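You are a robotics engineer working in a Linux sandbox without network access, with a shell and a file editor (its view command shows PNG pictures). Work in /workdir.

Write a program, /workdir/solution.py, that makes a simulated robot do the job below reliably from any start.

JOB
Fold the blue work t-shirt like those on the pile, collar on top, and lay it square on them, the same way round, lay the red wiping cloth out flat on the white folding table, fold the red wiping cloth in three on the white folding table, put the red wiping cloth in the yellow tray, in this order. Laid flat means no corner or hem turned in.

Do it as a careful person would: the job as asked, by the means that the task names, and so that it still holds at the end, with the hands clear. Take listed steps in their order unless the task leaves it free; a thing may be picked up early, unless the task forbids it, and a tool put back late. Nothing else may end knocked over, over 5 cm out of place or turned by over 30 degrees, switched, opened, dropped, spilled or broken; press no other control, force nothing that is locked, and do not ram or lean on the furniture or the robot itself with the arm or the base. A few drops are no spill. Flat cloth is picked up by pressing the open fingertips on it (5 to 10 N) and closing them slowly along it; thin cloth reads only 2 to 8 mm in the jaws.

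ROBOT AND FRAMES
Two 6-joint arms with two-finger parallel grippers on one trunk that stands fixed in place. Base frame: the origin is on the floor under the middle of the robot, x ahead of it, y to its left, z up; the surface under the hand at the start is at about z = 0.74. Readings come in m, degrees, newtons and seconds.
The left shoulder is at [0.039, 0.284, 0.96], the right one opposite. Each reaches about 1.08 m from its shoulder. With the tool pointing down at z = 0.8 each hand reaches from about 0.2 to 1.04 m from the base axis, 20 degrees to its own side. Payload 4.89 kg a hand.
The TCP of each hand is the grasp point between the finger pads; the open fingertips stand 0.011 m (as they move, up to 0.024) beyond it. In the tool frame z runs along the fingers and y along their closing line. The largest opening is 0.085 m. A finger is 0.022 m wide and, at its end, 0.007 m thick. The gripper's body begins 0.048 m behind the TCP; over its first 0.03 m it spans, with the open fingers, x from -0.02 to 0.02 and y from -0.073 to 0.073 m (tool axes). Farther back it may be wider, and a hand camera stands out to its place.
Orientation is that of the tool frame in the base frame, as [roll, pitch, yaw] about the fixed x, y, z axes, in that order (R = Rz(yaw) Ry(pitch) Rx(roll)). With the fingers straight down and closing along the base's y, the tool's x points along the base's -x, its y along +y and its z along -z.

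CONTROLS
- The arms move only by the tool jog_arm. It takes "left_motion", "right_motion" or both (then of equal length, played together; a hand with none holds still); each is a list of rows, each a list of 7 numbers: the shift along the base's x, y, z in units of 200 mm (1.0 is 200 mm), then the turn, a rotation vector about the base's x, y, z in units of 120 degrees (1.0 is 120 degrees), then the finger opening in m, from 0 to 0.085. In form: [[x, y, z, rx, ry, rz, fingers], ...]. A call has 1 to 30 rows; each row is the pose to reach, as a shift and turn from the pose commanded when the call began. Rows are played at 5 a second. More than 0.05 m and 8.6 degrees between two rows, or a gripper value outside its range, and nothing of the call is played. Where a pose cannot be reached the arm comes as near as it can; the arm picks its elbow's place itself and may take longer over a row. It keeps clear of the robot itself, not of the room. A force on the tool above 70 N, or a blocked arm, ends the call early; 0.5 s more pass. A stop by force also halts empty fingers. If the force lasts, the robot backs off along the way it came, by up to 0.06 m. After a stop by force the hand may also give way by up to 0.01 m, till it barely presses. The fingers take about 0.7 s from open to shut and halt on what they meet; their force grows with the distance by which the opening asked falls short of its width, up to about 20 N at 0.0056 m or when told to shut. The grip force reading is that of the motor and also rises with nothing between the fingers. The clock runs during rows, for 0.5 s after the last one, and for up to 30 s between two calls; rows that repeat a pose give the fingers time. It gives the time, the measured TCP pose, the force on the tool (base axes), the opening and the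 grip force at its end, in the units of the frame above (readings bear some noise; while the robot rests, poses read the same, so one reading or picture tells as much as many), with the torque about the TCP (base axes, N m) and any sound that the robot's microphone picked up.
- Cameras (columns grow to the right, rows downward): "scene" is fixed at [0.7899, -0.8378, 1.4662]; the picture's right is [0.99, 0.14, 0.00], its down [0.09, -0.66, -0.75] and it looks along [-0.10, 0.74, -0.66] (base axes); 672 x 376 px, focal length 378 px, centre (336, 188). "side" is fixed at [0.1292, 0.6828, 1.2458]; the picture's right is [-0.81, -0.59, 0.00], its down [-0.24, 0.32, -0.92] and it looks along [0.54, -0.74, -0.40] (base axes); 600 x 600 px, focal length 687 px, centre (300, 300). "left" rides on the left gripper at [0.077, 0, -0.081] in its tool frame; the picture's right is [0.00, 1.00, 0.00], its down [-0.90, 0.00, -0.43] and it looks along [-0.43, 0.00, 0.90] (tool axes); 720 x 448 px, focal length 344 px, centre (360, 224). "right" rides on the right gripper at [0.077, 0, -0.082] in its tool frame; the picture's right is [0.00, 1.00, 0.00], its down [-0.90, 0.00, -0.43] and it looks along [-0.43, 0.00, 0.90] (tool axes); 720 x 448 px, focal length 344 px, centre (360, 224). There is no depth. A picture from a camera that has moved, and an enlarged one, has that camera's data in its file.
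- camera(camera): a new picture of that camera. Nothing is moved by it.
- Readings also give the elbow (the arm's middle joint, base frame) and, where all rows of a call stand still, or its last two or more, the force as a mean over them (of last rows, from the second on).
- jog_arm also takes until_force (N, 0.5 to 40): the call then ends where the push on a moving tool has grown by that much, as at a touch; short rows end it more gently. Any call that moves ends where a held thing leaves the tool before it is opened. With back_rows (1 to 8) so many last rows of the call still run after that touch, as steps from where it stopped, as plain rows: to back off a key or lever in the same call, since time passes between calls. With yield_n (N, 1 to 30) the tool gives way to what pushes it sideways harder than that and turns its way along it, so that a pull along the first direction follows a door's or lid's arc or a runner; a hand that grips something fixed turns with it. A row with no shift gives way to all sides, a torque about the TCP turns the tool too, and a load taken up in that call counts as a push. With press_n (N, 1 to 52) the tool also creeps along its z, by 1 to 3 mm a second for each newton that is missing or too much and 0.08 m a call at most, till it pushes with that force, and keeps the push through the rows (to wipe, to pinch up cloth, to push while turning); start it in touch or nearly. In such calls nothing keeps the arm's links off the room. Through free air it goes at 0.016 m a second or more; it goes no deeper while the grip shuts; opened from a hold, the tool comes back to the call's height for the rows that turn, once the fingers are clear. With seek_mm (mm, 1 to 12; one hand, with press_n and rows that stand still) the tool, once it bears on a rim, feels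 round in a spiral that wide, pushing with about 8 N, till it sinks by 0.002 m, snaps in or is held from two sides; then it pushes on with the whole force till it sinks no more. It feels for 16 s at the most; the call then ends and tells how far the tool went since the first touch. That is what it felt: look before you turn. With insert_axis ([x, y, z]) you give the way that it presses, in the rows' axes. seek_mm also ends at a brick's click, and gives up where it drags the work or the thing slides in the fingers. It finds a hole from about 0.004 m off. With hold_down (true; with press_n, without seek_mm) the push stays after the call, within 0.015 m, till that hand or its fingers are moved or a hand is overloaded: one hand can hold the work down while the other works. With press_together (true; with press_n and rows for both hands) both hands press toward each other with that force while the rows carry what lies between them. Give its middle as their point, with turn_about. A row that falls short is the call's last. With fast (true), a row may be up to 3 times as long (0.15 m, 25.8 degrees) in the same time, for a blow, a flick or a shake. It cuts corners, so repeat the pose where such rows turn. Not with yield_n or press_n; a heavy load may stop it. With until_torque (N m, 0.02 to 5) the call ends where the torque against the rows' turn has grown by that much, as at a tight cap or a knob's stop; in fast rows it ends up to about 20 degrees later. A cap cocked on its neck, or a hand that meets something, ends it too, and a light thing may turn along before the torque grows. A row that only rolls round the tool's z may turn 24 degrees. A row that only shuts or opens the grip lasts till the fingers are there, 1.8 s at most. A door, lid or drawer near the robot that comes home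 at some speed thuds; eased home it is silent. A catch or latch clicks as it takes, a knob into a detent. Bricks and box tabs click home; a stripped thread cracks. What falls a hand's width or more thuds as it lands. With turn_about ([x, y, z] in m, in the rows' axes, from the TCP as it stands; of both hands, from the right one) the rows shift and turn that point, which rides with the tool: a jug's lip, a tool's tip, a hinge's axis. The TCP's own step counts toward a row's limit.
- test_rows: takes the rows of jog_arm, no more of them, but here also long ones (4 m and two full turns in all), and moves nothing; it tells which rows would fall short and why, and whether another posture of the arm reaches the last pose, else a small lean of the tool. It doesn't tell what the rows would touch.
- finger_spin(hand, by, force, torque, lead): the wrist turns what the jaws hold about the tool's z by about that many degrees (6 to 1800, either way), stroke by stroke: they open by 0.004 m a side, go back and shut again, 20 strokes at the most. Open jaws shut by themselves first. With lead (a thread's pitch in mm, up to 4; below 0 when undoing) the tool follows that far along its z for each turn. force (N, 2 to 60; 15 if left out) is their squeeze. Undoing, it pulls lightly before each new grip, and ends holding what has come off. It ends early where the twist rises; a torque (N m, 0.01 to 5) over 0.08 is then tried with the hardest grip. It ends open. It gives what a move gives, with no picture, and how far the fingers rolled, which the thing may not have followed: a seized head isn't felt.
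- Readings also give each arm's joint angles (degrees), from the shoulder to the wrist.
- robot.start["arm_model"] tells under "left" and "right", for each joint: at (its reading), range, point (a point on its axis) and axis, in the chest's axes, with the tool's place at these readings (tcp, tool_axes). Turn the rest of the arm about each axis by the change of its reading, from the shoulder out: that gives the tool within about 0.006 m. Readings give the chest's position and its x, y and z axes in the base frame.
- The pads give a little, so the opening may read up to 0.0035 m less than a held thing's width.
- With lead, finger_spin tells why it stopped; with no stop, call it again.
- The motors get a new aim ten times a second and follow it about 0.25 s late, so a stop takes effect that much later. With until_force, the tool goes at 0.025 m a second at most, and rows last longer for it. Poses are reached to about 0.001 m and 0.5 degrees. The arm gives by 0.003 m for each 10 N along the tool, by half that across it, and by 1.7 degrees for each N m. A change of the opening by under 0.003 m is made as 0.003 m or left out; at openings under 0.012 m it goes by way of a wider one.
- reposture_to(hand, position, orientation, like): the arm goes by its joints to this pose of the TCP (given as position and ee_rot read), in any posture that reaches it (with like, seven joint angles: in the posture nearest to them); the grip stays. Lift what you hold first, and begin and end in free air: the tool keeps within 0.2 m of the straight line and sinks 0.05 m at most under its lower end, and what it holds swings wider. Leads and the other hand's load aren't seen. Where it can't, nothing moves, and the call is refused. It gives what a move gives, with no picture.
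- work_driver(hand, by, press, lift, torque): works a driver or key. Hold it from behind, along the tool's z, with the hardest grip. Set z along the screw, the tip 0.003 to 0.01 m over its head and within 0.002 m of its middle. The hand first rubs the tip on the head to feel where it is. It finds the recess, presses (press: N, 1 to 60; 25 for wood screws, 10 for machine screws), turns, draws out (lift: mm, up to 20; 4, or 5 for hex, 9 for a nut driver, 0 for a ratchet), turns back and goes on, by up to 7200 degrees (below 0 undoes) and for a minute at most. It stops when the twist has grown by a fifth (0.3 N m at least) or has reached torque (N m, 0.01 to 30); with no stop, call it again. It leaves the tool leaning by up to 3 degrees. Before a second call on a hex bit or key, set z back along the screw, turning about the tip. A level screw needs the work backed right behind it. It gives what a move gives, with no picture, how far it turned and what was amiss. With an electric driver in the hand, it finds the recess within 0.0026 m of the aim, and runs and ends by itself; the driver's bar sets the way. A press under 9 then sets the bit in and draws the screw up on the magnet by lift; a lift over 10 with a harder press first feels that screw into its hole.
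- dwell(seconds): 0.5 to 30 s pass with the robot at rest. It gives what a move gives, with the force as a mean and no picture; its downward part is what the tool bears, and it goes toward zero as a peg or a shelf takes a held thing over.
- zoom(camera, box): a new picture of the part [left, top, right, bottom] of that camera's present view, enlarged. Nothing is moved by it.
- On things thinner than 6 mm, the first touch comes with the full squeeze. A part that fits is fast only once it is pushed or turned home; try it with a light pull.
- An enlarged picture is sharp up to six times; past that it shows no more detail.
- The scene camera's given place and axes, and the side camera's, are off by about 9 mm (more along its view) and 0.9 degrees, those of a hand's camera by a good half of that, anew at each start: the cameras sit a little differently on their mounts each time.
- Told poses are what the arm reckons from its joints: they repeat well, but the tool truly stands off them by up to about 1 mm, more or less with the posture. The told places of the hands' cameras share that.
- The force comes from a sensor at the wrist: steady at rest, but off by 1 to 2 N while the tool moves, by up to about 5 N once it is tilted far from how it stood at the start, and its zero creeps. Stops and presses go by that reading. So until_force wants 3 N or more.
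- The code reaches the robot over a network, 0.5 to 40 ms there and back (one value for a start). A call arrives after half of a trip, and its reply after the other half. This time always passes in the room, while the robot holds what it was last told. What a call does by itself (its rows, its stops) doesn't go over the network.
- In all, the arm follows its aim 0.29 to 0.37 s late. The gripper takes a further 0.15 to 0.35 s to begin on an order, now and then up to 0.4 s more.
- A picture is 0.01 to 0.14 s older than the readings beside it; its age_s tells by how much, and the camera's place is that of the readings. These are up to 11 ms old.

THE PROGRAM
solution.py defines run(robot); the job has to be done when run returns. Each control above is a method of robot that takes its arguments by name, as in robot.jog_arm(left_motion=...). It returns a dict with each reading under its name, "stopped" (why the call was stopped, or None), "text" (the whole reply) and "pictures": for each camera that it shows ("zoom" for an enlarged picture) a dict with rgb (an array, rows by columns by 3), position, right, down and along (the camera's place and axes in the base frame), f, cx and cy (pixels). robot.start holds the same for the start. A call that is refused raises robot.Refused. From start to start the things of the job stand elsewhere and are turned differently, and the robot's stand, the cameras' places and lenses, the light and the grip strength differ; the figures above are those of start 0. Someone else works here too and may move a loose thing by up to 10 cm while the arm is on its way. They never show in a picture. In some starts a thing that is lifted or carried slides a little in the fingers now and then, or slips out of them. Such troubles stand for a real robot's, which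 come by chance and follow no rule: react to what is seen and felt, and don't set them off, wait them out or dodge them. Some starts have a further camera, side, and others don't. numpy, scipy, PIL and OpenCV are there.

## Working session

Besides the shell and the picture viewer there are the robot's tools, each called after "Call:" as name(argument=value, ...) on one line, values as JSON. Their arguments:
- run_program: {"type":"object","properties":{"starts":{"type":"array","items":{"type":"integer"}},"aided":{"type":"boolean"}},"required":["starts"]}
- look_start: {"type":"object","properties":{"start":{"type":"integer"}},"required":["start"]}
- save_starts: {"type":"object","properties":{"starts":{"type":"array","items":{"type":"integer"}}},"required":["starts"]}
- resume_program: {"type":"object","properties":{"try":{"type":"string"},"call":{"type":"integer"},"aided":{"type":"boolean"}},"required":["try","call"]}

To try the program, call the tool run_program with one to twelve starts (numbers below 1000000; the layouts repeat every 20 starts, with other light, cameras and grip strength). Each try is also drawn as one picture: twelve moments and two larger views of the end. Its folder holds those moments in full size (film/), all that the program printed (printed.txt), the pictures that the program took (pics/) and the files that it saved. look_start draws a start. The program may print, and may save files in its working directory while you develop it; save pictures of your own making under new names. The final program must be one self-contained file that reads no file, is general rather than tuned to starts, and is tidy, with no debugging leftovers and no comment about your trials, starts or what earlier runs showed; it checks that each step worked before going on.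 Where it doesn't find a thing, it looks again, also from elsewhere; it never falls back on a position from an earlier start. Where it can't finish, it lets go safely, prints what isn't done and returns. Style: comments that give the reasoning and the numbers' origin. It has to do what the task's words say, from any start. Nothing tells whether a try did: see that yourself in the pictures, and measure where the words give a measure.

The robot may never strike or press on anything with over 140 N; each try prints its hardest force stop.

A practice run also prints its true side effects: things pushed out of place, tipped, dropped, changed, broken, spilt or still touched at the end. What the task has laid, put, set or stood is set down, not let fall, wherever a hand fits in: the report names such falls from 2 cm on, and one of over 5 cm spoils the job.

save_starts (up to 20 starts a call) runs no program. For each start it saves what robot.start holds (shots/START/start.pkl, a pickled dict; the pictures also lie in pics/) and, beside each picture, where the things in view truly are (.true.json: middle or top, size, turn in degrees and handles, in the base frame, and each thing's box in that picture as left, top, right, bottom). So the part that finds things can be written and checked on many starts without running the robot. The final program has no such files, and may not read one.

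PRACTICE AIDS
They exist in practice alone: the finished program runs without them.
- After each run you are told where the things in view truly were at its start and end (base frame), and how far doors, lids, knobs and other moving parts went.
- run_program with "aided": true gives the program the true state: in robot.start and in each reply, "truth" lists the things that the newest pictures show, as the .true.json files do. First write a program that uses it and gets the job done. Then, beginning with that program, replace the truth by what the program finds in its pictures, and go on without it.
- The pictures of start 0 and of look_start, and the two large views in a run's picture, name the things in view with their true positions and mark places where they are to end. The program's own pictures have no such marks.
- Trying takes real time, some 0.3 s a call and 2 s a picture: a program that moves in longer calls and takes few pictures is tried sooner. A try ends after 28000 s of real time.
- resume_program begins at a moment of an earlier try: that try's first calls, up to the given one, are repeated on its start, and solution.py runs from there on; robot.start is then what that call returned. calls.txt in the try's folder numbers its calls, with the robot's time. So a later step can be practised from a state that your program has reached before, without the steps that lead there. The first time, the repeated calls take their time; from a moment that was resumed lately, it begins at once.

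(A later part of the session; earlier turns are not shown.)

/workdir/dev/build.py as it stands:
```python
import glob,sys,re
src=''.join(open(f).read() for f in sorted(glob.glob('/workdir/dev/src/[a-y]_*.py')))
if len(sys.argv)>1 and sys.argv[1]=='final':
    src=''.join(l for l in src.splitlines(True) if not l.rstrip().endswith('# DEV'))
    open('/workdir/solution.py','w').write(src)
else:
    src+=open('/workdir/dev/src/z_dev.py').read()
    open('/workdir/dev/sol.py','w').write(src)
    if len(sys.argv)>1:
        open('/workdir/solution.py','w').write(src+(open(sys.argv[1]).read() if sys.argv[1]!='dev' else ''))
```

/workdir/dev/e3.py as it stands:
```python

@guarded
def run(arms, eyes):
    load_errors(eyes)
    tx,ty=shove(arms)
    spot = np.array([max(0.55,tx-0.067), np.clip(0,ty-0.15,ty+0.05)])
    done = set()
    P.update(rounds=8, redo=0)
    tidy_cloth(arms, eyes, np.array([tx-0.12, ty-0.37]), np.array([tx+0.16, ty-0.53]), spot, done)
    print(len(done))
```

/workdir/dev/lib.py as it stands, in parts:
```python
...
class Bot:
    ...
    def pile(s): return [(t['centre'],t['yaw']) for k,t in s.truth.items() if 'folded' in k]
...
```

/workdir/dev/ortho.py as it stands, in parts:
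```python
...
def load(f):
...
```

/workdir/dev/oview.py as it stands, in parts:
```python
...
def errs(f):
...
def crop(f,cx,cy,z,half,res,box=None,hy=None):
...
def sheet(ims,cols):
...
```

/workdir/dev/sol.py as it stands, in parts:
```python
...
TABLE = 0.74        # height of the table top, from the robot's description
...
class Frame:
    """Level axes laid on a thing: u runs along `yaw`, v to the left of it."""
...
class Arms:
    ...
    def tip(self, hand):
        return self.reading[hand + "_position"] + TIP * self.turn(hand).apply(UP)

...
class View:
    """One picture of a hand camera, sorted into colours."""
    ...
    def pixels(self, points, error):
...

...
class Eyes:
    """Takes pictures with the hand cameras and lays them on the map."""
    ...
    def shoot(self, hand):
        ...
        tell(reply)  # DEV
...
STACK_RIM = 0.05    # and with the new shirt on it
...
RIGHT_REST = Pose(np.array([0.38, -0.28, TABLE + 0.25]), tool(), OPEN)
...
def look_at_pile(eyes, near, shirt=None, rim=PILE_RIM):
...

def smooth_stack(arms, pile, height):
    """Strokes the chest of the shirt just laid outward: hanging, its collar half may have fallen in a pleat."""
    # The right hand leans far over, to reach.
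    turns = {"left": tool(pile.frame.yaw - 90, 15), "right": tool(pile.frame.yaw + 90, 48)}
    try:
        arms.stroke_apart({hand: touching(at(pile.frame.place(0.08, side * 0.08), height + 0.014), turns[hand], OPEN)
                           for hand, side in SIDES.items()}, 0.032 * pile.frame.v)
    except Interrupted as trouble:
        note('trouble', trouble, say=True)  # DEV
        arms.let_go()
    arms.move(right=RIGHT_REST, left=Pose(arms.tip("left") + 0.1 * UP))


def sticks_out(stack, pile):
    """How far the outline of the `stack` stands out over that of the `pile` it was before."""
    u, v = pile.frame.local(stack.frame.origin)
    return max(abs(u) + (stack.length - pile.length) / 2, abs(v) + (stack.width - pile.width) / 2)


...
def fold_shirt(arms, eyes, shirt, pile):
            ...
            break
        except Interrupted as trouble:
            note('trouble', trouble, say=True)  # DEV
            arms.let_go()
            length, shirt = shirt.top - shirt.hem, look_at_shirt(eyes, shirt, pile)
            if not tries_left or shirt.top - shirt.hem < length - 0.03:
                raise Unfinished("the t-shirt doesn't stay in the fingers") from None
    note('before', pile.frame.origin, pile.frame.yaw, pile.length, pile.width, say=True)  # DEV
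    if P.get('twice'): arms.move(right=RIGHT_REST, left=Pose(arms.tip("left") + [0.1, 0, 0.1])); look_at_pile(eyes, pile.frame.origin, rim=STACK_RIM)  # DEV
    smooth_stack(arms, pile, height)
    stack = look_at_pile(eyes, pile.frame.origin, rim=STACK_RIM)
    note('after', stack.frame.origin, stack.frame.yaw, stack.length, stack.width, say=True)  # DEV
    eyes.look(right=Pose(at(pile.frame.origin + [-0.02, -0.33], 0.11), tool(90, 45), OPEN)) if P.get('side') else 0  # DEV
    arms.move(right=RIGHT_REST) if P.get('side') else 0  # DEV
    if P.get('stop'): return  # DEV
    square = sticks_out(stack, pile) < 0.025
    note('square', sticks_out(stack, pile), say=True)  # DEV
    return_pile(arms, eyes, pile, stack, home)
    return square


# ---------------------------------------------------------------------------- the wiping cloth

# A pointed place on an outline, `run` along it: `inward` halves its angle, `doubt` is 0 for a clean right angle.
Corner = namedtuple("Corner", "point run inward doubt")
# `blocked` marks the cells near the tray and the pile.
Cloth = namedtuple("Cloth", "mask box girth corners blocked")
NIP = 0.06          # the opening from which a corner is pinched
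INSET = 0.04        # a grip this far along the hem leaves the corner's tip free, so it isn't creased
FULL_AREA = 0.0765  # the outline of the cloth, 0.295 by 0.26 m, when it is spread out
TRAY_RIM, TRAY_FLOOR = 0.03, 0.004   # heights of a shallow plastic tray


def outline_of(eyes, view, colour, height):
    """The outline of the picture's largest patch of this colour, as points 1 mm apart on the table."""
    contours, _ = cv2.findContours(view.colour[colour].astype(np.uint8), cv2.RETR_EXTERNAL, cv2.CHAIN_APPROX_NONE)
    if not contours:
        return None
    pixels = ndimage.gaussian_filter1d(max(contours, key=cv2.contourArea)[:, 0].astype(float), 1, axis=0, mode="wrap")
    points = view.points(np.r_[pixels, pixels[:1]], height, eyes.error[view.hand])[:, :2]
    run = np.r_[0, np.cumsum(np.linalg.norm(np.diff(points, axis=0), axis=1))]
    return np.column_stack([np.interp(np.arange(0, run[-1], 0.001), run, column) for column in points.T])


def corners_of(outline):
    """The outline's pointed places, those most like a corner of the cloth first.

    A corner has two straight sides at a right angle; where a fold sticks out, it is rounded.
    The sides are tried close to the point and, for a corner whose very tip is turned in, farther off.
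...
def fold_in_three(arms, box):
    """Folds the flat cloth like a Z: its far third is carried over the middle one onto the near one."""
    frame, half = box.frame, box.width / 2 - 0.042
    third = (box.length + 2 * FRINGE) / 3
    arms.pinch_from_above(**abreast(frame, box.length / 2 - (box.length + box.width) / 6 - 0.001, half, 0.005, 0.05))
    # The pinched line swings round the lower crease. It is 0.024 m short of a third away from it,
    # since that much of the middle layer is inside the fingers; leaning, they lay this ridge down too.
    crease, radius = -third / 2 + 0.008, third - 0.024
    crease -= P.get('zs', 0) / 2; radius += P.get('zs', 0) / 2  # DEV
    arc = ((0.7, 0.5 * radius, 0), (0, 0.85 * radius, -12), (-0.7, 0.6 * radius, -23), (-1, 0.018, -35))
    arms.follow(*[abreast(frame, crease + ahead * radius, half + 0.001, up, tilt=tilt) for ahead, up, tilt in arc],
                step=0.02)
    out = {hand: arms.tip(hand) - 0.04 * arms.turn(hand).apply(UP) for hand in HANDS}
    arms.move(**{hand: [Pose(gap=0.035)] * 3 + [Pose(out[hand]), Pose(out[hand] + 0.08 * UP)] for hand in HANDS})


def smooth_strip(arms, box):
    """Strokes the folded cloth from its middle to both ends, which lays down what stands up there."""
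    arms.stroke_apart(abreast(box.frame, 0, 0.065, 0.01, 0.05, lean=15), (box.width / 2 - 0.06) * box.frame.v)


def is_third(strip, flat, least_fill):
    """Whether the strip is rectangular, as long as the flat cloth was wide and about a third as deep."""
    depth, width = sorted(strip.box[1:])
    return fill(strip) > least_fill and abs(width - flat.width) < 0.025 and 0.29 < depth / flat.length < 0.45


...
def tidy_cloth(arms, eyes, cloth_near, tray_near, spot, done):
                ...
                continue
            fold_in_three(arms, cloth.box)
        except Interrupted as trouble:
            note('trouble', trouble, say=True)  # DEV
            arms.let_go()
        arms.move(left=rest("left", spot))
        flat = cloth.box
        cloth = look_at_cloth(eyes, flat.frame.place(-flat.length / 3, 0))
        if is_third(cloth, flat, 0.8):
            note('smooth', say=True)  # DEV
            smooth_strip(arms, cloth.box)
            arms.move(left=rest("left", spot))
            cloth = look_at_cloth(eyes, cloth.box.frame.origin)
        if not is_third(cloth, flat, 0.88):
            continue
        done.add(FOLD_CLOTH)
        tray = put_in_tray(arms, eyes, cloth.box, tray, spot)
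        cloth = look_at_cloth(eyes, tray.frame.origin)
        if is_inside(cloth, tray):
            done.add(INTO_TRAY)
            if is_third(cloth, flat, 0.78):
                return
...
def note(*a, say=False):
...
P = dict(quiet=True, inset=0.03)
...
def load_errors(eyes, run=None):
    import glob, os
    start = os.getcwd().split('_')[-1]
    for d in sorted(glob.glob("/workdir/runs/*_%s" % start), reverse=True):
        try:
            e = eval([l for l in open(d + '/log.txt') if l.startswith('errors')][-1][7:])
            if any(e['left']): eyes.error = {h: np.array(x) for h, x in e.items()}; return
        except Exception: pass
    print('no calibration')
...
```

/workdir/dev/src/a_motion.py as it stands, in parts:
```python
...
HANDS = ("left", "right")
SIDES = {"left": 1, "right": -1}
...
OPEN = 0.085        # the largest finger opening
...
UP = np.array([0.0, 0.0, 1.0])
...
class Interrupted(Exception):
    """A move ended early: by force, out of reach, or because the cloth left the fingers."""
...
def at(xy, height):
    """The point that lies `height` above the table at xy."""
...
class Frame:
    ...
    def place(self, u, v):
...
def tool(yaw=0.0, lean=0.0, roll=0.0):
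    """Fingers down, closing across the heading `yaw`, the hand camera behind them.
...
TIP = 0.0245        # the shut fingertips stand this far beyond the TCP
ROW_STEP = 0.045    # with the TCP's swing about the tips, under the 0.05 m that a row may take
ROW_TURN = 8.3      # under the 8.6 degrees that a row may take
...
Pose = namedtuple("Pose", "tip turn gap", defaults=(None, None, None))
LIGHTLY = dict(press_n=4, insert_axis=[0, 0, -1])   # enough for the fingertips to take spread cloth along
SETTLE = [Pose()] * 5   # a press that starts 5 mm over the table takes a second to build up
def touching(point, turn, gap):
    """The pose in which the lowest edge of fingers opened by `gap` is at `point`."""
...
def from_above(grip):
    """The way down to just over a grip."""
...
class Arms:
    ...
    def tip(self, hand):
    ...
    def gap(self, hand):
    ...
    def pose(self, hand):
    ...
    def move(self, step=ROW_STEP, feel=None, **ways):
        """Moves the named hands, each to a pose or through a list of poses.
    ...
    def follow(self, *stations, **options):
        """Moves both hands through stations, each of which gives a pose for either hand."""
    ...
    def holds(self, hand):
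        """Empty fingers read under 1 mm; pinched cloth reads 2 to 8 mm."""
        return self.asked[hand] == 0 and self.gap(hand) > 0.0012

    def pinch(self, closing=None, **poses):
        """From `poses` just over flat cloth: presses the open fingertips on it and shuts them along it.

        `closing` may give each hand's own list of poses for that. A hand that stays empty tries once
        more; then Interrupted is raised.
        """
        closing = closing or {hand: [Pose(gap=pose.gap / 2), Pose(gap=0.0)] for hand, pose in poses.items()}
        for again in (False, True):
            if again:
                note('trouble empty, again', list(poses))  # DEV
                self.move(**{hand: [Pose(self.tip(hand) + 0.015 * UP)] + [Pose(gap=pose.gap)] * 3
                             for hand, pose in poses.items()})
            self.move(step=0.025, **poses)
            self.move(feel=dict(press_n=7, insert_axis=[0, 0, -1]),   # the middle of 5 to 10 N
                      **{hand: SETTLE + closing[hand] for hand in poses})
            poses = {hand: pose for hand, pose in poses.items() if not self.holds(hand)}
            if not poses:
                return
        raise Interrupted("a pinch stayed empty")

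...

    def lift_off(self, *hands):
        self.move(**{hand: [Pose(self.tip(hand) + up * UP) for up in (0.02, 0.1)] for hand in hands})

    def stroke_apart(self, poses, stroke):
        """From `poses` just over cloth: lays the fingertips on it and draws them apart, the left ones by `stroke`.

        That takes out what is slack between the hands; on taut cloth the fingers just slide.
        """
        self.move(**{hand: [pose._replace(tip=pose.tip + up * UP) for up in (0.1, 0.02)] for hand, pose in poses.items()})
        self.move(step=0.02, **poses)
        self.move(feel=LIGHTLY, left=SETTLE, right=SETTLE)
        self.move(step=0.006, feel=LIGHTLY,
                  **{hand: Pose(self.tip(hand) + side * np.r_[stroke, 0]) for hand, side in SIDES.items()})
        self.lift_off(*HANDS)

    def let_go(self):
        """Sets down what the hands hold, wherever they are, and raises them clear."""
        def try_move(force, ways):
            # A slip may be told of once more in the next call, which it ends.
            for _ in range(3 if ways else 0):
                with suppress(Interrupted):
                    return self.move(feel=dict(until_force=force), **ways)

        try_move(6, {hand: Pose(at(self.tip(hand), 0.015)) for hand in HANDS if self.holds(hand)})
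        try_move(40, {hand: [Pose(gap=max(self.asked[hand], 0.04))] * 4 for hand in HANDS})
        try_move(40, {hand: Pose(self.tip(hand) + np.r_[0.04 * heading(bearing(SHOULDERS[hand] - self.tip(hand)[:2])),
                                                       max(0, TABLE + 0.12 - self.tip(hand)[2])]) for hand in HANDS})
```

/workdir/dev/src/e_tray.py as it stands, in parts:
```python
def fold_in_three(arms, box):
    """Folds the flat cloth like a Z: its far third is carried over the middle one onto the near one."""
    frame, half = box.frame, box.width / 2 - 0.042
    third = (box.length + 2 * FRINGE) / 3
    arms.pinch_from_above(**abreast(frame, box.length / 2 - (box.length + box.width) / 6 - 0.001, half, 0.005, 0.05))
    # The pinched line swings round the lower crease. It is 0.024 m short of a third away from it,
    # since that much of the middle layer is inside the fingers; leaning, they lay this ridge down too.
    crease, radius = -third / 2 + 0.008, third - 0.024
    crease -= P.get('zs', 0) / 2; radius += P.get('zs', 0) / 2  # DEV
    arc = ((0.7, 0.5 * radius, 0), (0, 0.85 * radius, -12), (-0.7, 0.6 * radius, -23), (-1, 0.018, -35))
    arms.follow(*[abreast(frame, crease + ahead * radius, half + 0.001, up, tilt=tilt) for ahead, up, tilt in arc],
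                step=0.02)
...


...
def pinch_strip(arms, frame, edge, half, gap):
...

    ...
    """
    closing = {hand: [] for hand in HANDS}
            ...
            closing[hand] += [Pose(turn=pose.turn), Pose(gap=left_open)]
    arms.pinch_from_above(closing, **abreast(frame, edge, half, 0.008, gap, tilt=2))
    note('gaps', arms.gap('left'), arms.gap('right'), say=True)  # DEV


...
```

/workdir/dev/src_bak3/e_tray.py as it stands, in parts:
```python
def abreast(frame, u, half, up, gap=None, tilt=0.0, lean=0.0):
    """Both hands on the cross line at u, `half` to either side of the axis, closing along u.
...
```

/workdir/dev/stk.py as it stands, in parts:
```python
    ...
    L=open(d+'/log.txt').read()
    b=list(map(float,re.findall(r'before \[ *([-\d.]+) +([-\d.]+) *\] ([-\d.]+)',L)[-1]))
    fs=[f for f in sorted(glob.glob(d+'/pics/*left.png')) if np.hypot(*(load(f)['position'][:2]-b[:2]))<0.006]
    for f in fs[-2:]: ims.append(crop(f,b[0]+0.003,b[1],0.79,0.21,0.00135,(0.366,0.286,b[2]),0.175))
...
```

View /workdir/dev/m.png

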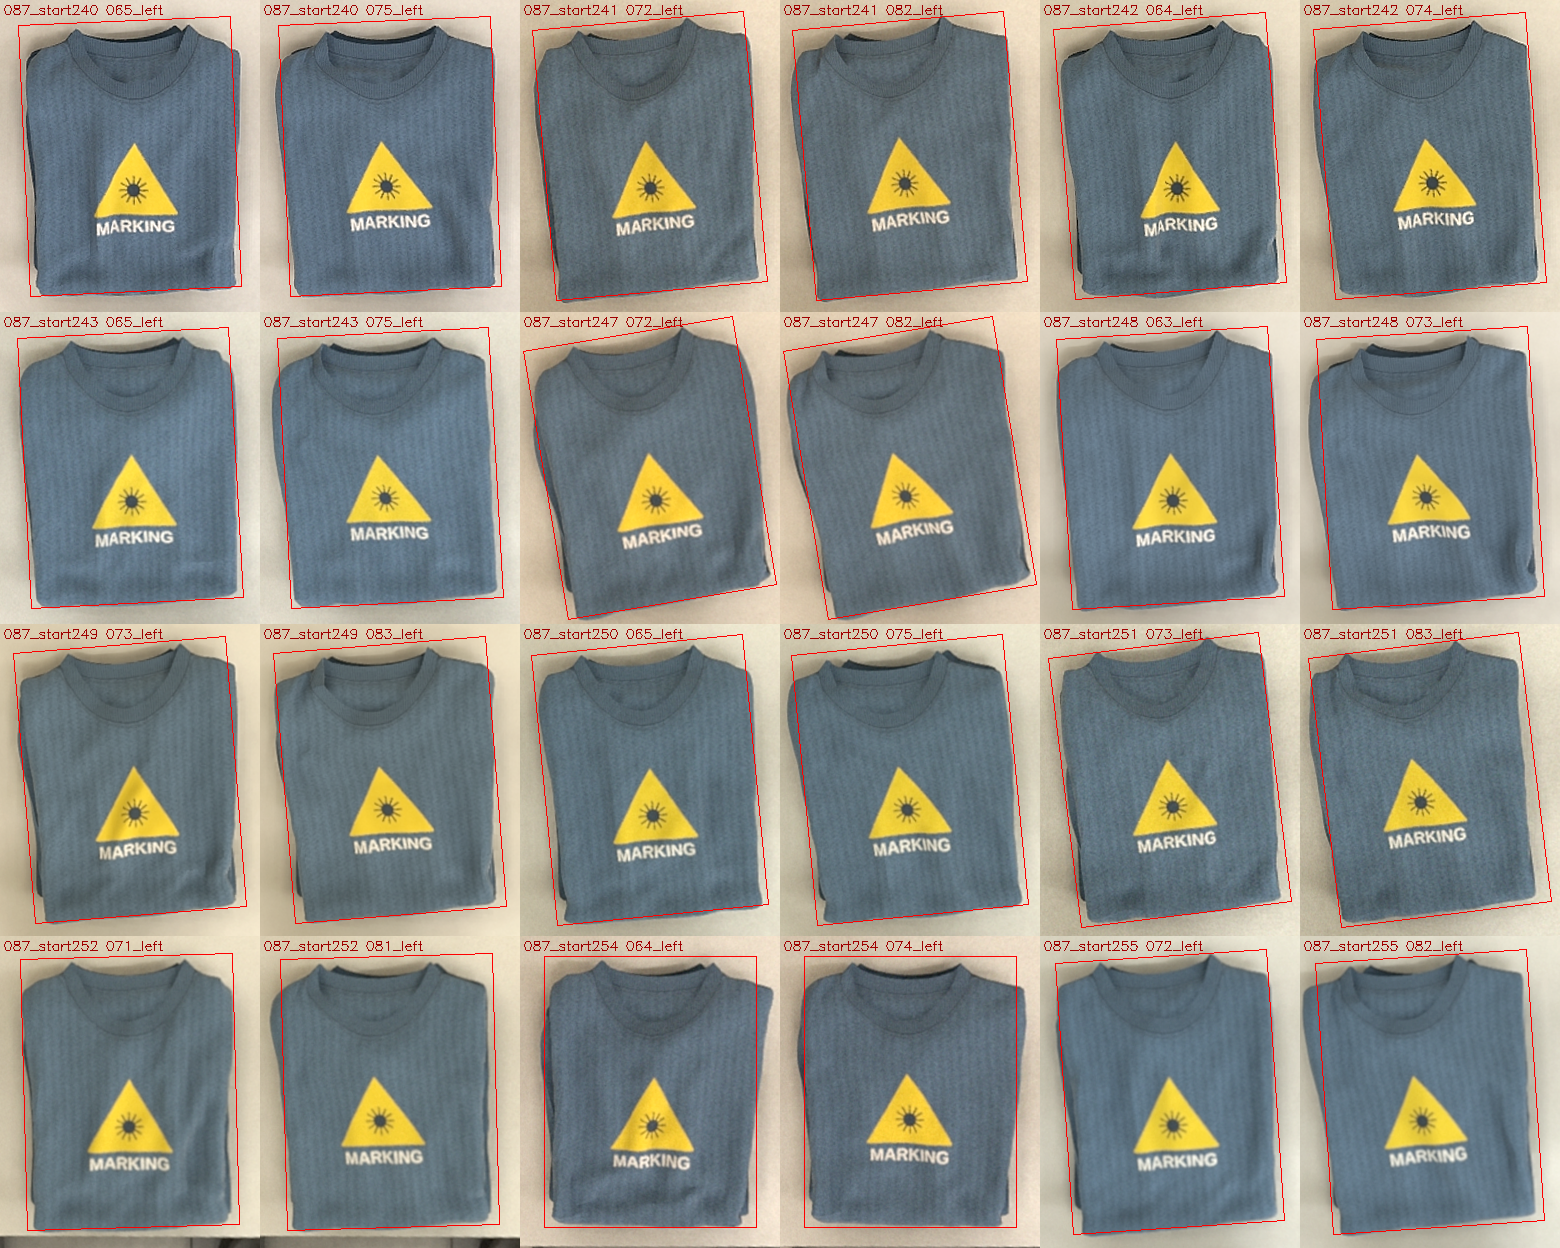

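```bash
cd /workdir; cat > dev/t_pleat.py <<'E'
import sys,glob,re; sys.path.insert(0,'/workdir/dev')
from oview import *
import sol
from sol import *
def score(eyes, view, pile):
    u, v = np.meshgrid(np.arange(0.03, 0.08, 0.002), np.arange(-0.095, 0.095, 0.001), indexing='ij')
    best = 0
    for slant in (-0.3, -0.15, 0, 0.15, 0.3):
        xy = pile.origin + u[..., None] * pile.u + (v + slant * (u - 0.055))[..., None] * pile.v
        px = view.pixels(np.dstack([xy, np.full(u.shape, TABLE + STACK_RIM)]), eyes.error['left'])
        prof = np.log(np.median(ndimage.map_coordinates(view.light, [px[..., 1], px[..., 0]], order=1), axis=0))
        best = max(best, abs(prof[8:] - prof[:-8]).max())
    return best
out=[]
for d in sys.argv[1:]:
    try: L=open(d+'/log.txt').read()
    except: continue
    m=re.findall(r'before \[ *([-\d.]+) +([-\d.]+) *\] ([-\d.]+)',L)
    if '085' in d or '086' in d: m=[(0.536,0.434,1)]
    if not m: continue
    b=list(map(float,m[-1]))
    fs=[f for f in sorted(glob.glob(d+'/pics/*left.png')) if np.hypot(*(load(f)['position'][:2]-b[:2]))<0.006 and load(f)['position'][2]>1.3]
    fs=fs[-2:-1] if '087' in d else fs if '086' in d else fs[-1:]
    for f in fs:
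        e=Eyes(None); e.error={h:np.array(x) for h,x in errs(f).items()}
        out.append((score(e,View('left',load(f)),Frame(b[:2],b[2])),f,b))
out.sort(key=lambda x:-x[0])
print(*['%.2f'%s for s,_,_ in out])
ims=[]
for s,f,b in out[:24]:
    im=crop(f,b[0]+0.003,b[1],0.79,0.21,0.00135,(0.366,0.286,b[2]),0.175); cv2.putText(im,'%.2f'%s,(3,34),0,0.6,(0,0,255),2); ims.append(im)
sheet(ims,6)
E
cd dev; python3 build.py; cd ..; python3 dev/t_pleat.py runs/05[79]* runs/06[01]* runs/08[04567]*
```

```text
0.52 0.41 0.39 0.36 0.36 0.17 0.17 0.16 0.16 0.16 0.15 0.15 0.14 0.14 0.14 0.14 0.13 0.13 0.12 0.12 0.12 0.12 0.12 0.12 0.11 0.11 0.11 0.11 0.11 0.11 0.11 0.11 0.11 0.10 0.10 0.10 0.10 0.10 0.10 0.10 0.10 0.10 0.10 0.10 0.10 0.10 0.09 0.09 0.09 0.09 0.09 0.09 0.09 0.09 0.09 0.09 0.09 0.09 0.09 0.08 0.08 0.08 0.08 0.08 0.08 0.08 0.08 0.08 0.08 0.08 0.08 0.07 0.07 0.07 0.07 0.07 0.07 0.07 0.07 0.07 0.07 0.07
```

View /workdir/dev/m.png

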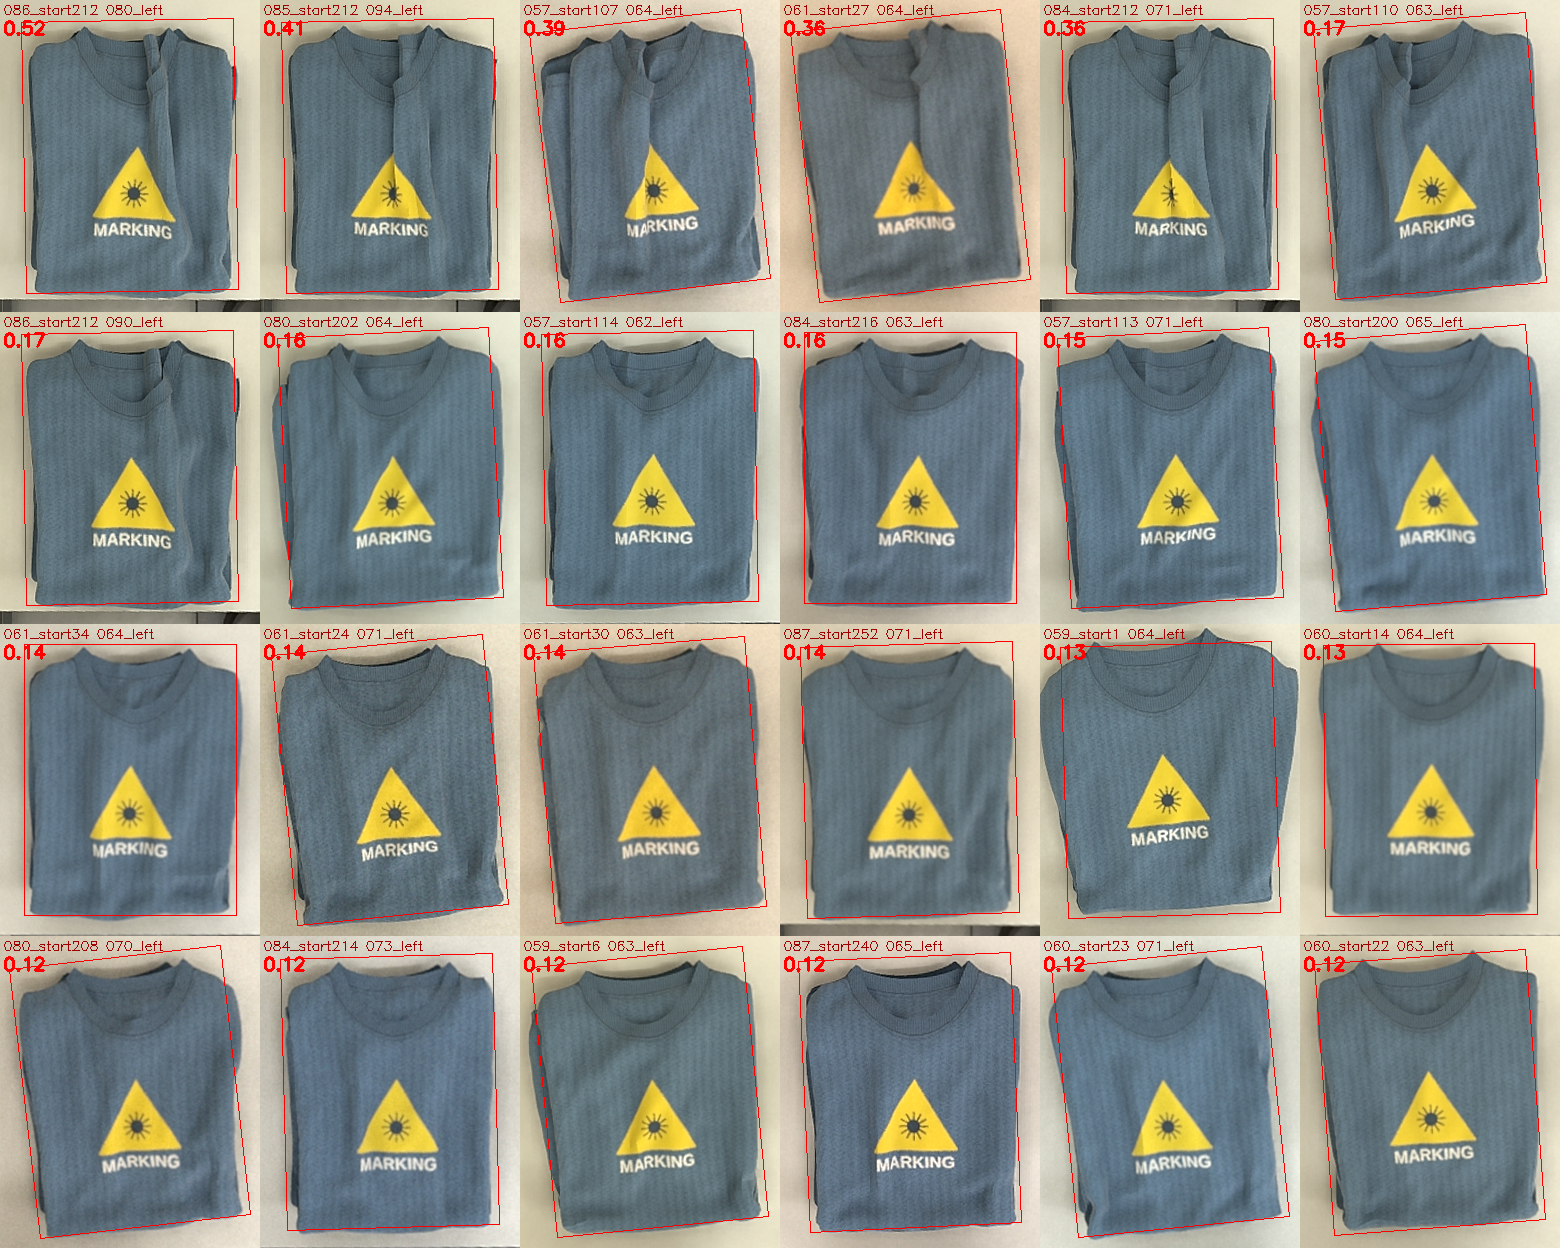

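```bash
cd /workdir/dev; python3 - <<'E'
p='src/a_motion.py'; s=open(p).read()
a=s.index("    def stroke_apart"); b=s.index("    def let_go")
s=s[:a]+s[b:]
open(p,'w').write(s)
p='src/e_tray.py'; s=open(p).read()
a=s.index("def smooth_strip"); b=s.index("def is_third")
s=s[:a]+s[b:]
a=s.index("        if is_third(cloth, flat, 0.8):"); b=s.index("        if not is_third(cloth, flat, 0.88):")
s=s[:a]+s[b:]
s=s.replace("    crease -= P.get('zs', 0) / 2; radius += P.get('zs', 0) / 2  # DEV\n","")
open(p,'w').write(s)
p='src/c_shirt.py'; s=open(p).read()
a=s.index("\n\ndef smooth_stack"); b=s.index("def sticks_out")
s=s[:a]+'''    arms.move(right=RIGHT_REST, left=Pose(arms.tip("left") + [0.1, 0, 0.1]))


def shows_pleat(eyes, pile):
    """Whether the left camera, over the pile, sees a shadow line down the chest between collar and print."""
    view = eyes.shoot("left")
    u, v = np.meshgrid(np.arange(0.03, 0.08, 0.002), np.arange(-0.095, 0.095, 0.001), indexing="ij")
    steps = []
    for slant in (-0.3, -0.15, 0, 0.15, 0.3):
        band = pile.frame.place(u[..., None], (v + slant * (u - u.mean()))[..., None])
        pixels = view.pixels(np.dstack([band, np.full(u.shape, TABLE + STACK_RIM)]), eyes.error["left"])
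        shade = np.log(np.median(ndimage.map_coordinates(view.light, pixels.T[::-1], order=1), axis=1))
        steps.append(abs(shade[8:] - shade[:-8]).max())
    note('pleat', max(steps), say=True)  # DEV
    # Within 8 mm the knit's own stripes change the light by about 10 %, a pleat by up to a half.
    return max(steps) > 0.15


def smooth_chest(arms, pile, height):
    """Lays both hands' fingertips on the top shirt's chest and draws them apart.

    The stroke is short: once the cloth between them is taut, it would drag the collar askew.
    """
    turns = {"left": tool(pile.frame.yaw - 90, 15), "right": tool(pile.frame.yaw + 90, 45)}   # 45: to reach
    over = [{hand: touching(at(pile.frame.place(0.09, side * 0.085), height + up), turns[hand], OPEN)
             for hand, side in SIDES.items()} for up in (0.12, 0.03, 0.013)]
    arms.follow(*over[:2])
    arms.follow(over[2], step=0.02)
    arms.move(feel=LIGHTLY, left=SETTLE, right=SETTLE)
    arms.move(step=0.005, feel=LIGHTLY,
              **{hand: Pose(arms.tip(hand) + np.r_[side * 0.012 * pile.frame.v, 0]) for hand, side in SIDES.items()})
    arms.lift_off(*HANDS)
    arms.move(right=RIGHT_REST)


def look_and_smooth(arms, eyes, pile, height):
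    """Strokes out a pleat that the collar half fell in as it hung. Returns the outline of the stack."""
    for strokes_left in range(4, -1, -1):
        stack = look_at_pile(eyes, pile.frame.origin, rim=STACK_RIM)
        if not (strokes_left and shows_pleat(eyes, pile)):
            break
        try:
            smooth_chest(arms, pile, height)
        except Interrupted as trouble:
            note('trouble', trouble, say=True)  # DEV
            arms.let_go()
            arms.move(right=RIGHT_REST)
    return stack


'''+s[b:]
a=s.index("    if P.get('twice')"); b=s.index("    note('after'")
s=s[:a]+"    stack = look_and_smooth(arms, eyes, pile, height)\n"+s[b:]
open(p,'w').write(s)
E
python3 build.py; cat > zfold.py <<'E'
"""zfold.py COLS RUN...: the cloth before and after each Z-fold"""
import sys,glob,re; sys.path.insert(0,'/workdir/dev')
from oview import *
import sol
class E: pass
ims=[]
for d in sys.argv[2:]:
    got=[f for f in sorted(glob.glob(d+'/pics/*right.png')) if abs(load(f)['position'][2]-1.28)<0.004 and not f.endswith('000_right.png')]
    e=E(); e.error={h:np.array(x) for h,x in errs(got[0]).items()}
    A=[]
    for f in got:
        o=sol.outline_of(e,sol.View('right',load(f)),'red',0.003)
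        A.append((0,None) if o is None or len(o)<10 else (cv2.contourArea(o.astype('f4')),(o.max(0)+o.min(0))/2))
    for k in range(1,len(got)):
        if A[k-1][0]>0.07 and 0.018<A[k][0]<0.036:
            for j in (k-1,k):
                im=crop(got[j],*A[k-1][1],0.745,0.175,0.00135); g=cv2.cvtColor(im,cv2.COLOR_BGR2LAB); g[...,0]=cv2.createCLAHE(3,(2,2)).apply(g[...,0]); ims.append(cv2.cvtColor(g,cv2.COLOR_LAB2BGR))
sheet(ims,int(sys.argv[1]))
E
python3 zfold.py 6 ../runs/087_*
```

```text
(no output)
```

View /workdir/dev/m.png

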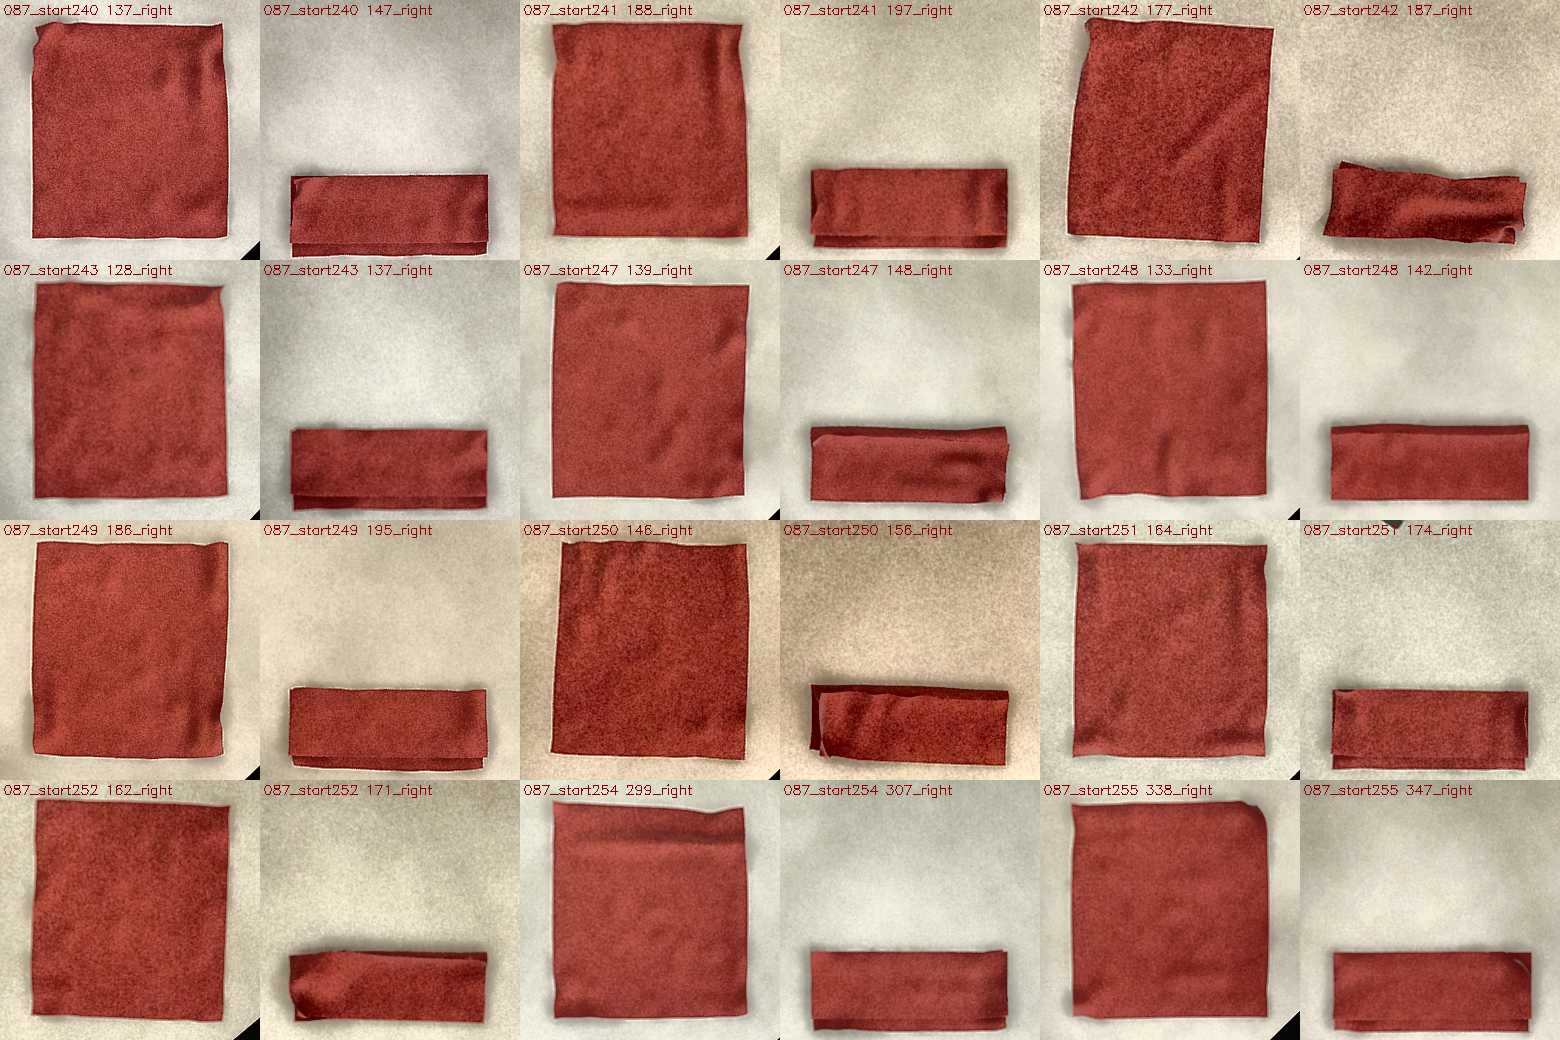

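```bash
cd /workdir; python3 dev/cl.py runs/07[5-9]* runs/08[0-2]* runs/084* 2>/dev/null | grep -oE "^start[0-9]+|[0-9]+f[0-9]+ g[0-9/]+ g[0-9/]+ [0-9]+(f[0-9]+)?" | grep -v start | sort -k4 | column -c 200; ls runs | tail -100 | cut -c1-3 | uniq -c | tr '\n' ' '
```

```text
      3 067       1 068       1 069       1 070       1 071      12 072       1 073       1 074       1 075       1 076       1 077       1 078      12 079      12 080      12 081       1 082      12 083      12 084       1 085       1 086      12 087 bash: column: command not found
```

```bash
cd /workdir; python3 dev/cl.py runs/06[2-9]* runs/07* runs/08[0-2]* runs/084* 2>/dev/null | grep -oE "[0-9]+f[0-9]+ g[0-9/]+ g[0-9/]+ [0-9]+(f[0-9]+)?" | sort -k4 | paste - - - -
```

```text
285f99 g14/7 g4/6 202f80	283f97 g13/8 g6/8 212f82	254f91 g4/9 g9/12 223f84	279f97 g7/8 g6/4 226f92
257f96 g4/4 g3/4 229f93	290f97 g8/9 g8/8 230f94	256f92 g6/4 g5/4 231f92	281f96 g7/6 g7/5 238f90
249f95 g9/9 g4/4 238f92	273f93 g3/6 g3/5 249f87	288f96 g8/8 g7/7 249f91	284f95 g6/4 g6/4 251f90
270f94 g3/7 g3/7 255f93	283f96 g7/19 g6/7 255f93	280f96 g7/7 g6/4 256f89	282f96 g2/8 g11/12 258f77
284f97 g7/10 g6/6 259f92	285f93 g3/6 g3/6 263f82	293f97 g8/10 g7/6 263f92	283f96 g9/4 g6/4 266f91
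283f98 g6/8 g6/7 266f95	284f96 g8/9 g7/7 266f96	290f97 g8/7 g6/6 268f95	285f97 g6/7 g6/7 270f96
288f97 g7/8 g6/6 271f95	287f96 g9/8 g7/7 272f94	286f96 g6/8 g5/8 272f95	291f97 g7/6 g6/6 272f96
288f96 g8/8 g6/7 274f94	290f95 g7/7 g7/7 274f95	290f97 g8/7 g6/7 274f95	287f97 g7/7 g6/6 274f96
288f96 g7/6 g6/6 274f96	292f96 g7/10 g6/6 275f95	291f97 g9/8 g6/8 275f96	288f98 g7/7 g7/6 277f96
```

```bash
cd /workdir/dev; python3 - <<'E'
p='src/e_tray.py'; s=open(p).read()
s=s.replace("(-0.7, 0.6 * radius, -23), (-1, 0.018, -35))","(-0.65, 0.6 * radius, -23), (-0.9, 0.018, -35))")
s=s.replace('''    arms.pinch_from_above(closing, **abreast(frame, edge, half, 0.008, gap, tilt=2))
''','''    # Three layers, doubled, read 6 to 10 mm; the top one alone reads 4 mm at most.
    arms.pinch_from_above(closing, 0.0045, **abreast(frame, edge, half, 0.008, gap, tilt=2))
''')
open(p,'w').write(s)
p='src/a_motion.py'; s=open(p).read()
a=s.index("    def pinch(self"); b=s.index("    def lift_off")
s=s[:a]+'''    def pinch(self, closing=None, least=EMPTY, **poses):
        """From `poses` just over flat cloth: presses the open fingertips on it and shuts them along it.

        `closing` may give each hand's own list of poses for that. A hand that gathers less than `least`
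        tries once more; Interrupted is raised if it is empty then.
        """
        closing = closing or {hand: [Pose(gap=pose.gap / 2), Pose(gap=0.0)] for hand, pose in poses.items()}
        for again in (False, True):
            if again:
                note('trouble again', *['%s%.0f' % (h[0], 1000 * self.gap(h)) for h in poses])  # DEV
                self.move(**{hand: [Pose(self.tip(hand) + 0.015 * UP * (not self.holds(hand)))]
                             + [Pose(gap=pose.gap)] * 3 for hand, pose in poses.items()})
            self.move(step=0.025, **poses)
            self.move(feel=dict(press_n=7, insert_axis=[0, 0, -1]),   # the middle of 5 to 10 N
                      **{hand: SETTLE + closing[hand] for hand in poses})
            poses = {hand: pose for hand, pose in poses.items() if self.gap(hand) <= least}
            if not poses:
                return
        if not all(map(self.holds, poses)):
            raise Interrupted("a pinch stayed empty")

    def pinch_from_above(self, closing=None, least=EMPTY, **poses):
        """Comes down along the fingers and pinches."""
        self.move(**{hand: from_above(pose) for hand, pose in poses.items()})
        self.pinch(closing, least, **poses)

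'''+s[b:]
s=s.replace('''        """Empty fingers read under 1 mm; pinched cloth reads 2 to 8 mm."""
        return self.asked[hand] == 0 and self.gap(hand) > 0.0012''','''        return self.asked[hand] == 0 and self.gap(hand) > EMPTY''')
s=s.replace('''ROW_STEP = 0.045 ''','''EMPTY = 0.0012      # empty fingers read under 1 mm; pinched cloth reads 2 to 8 mm
ROW_STEP = 0.045 ''')
open(p,'w').write(s)
E
python3 build.py e3.py
```

```text
(no output)
```

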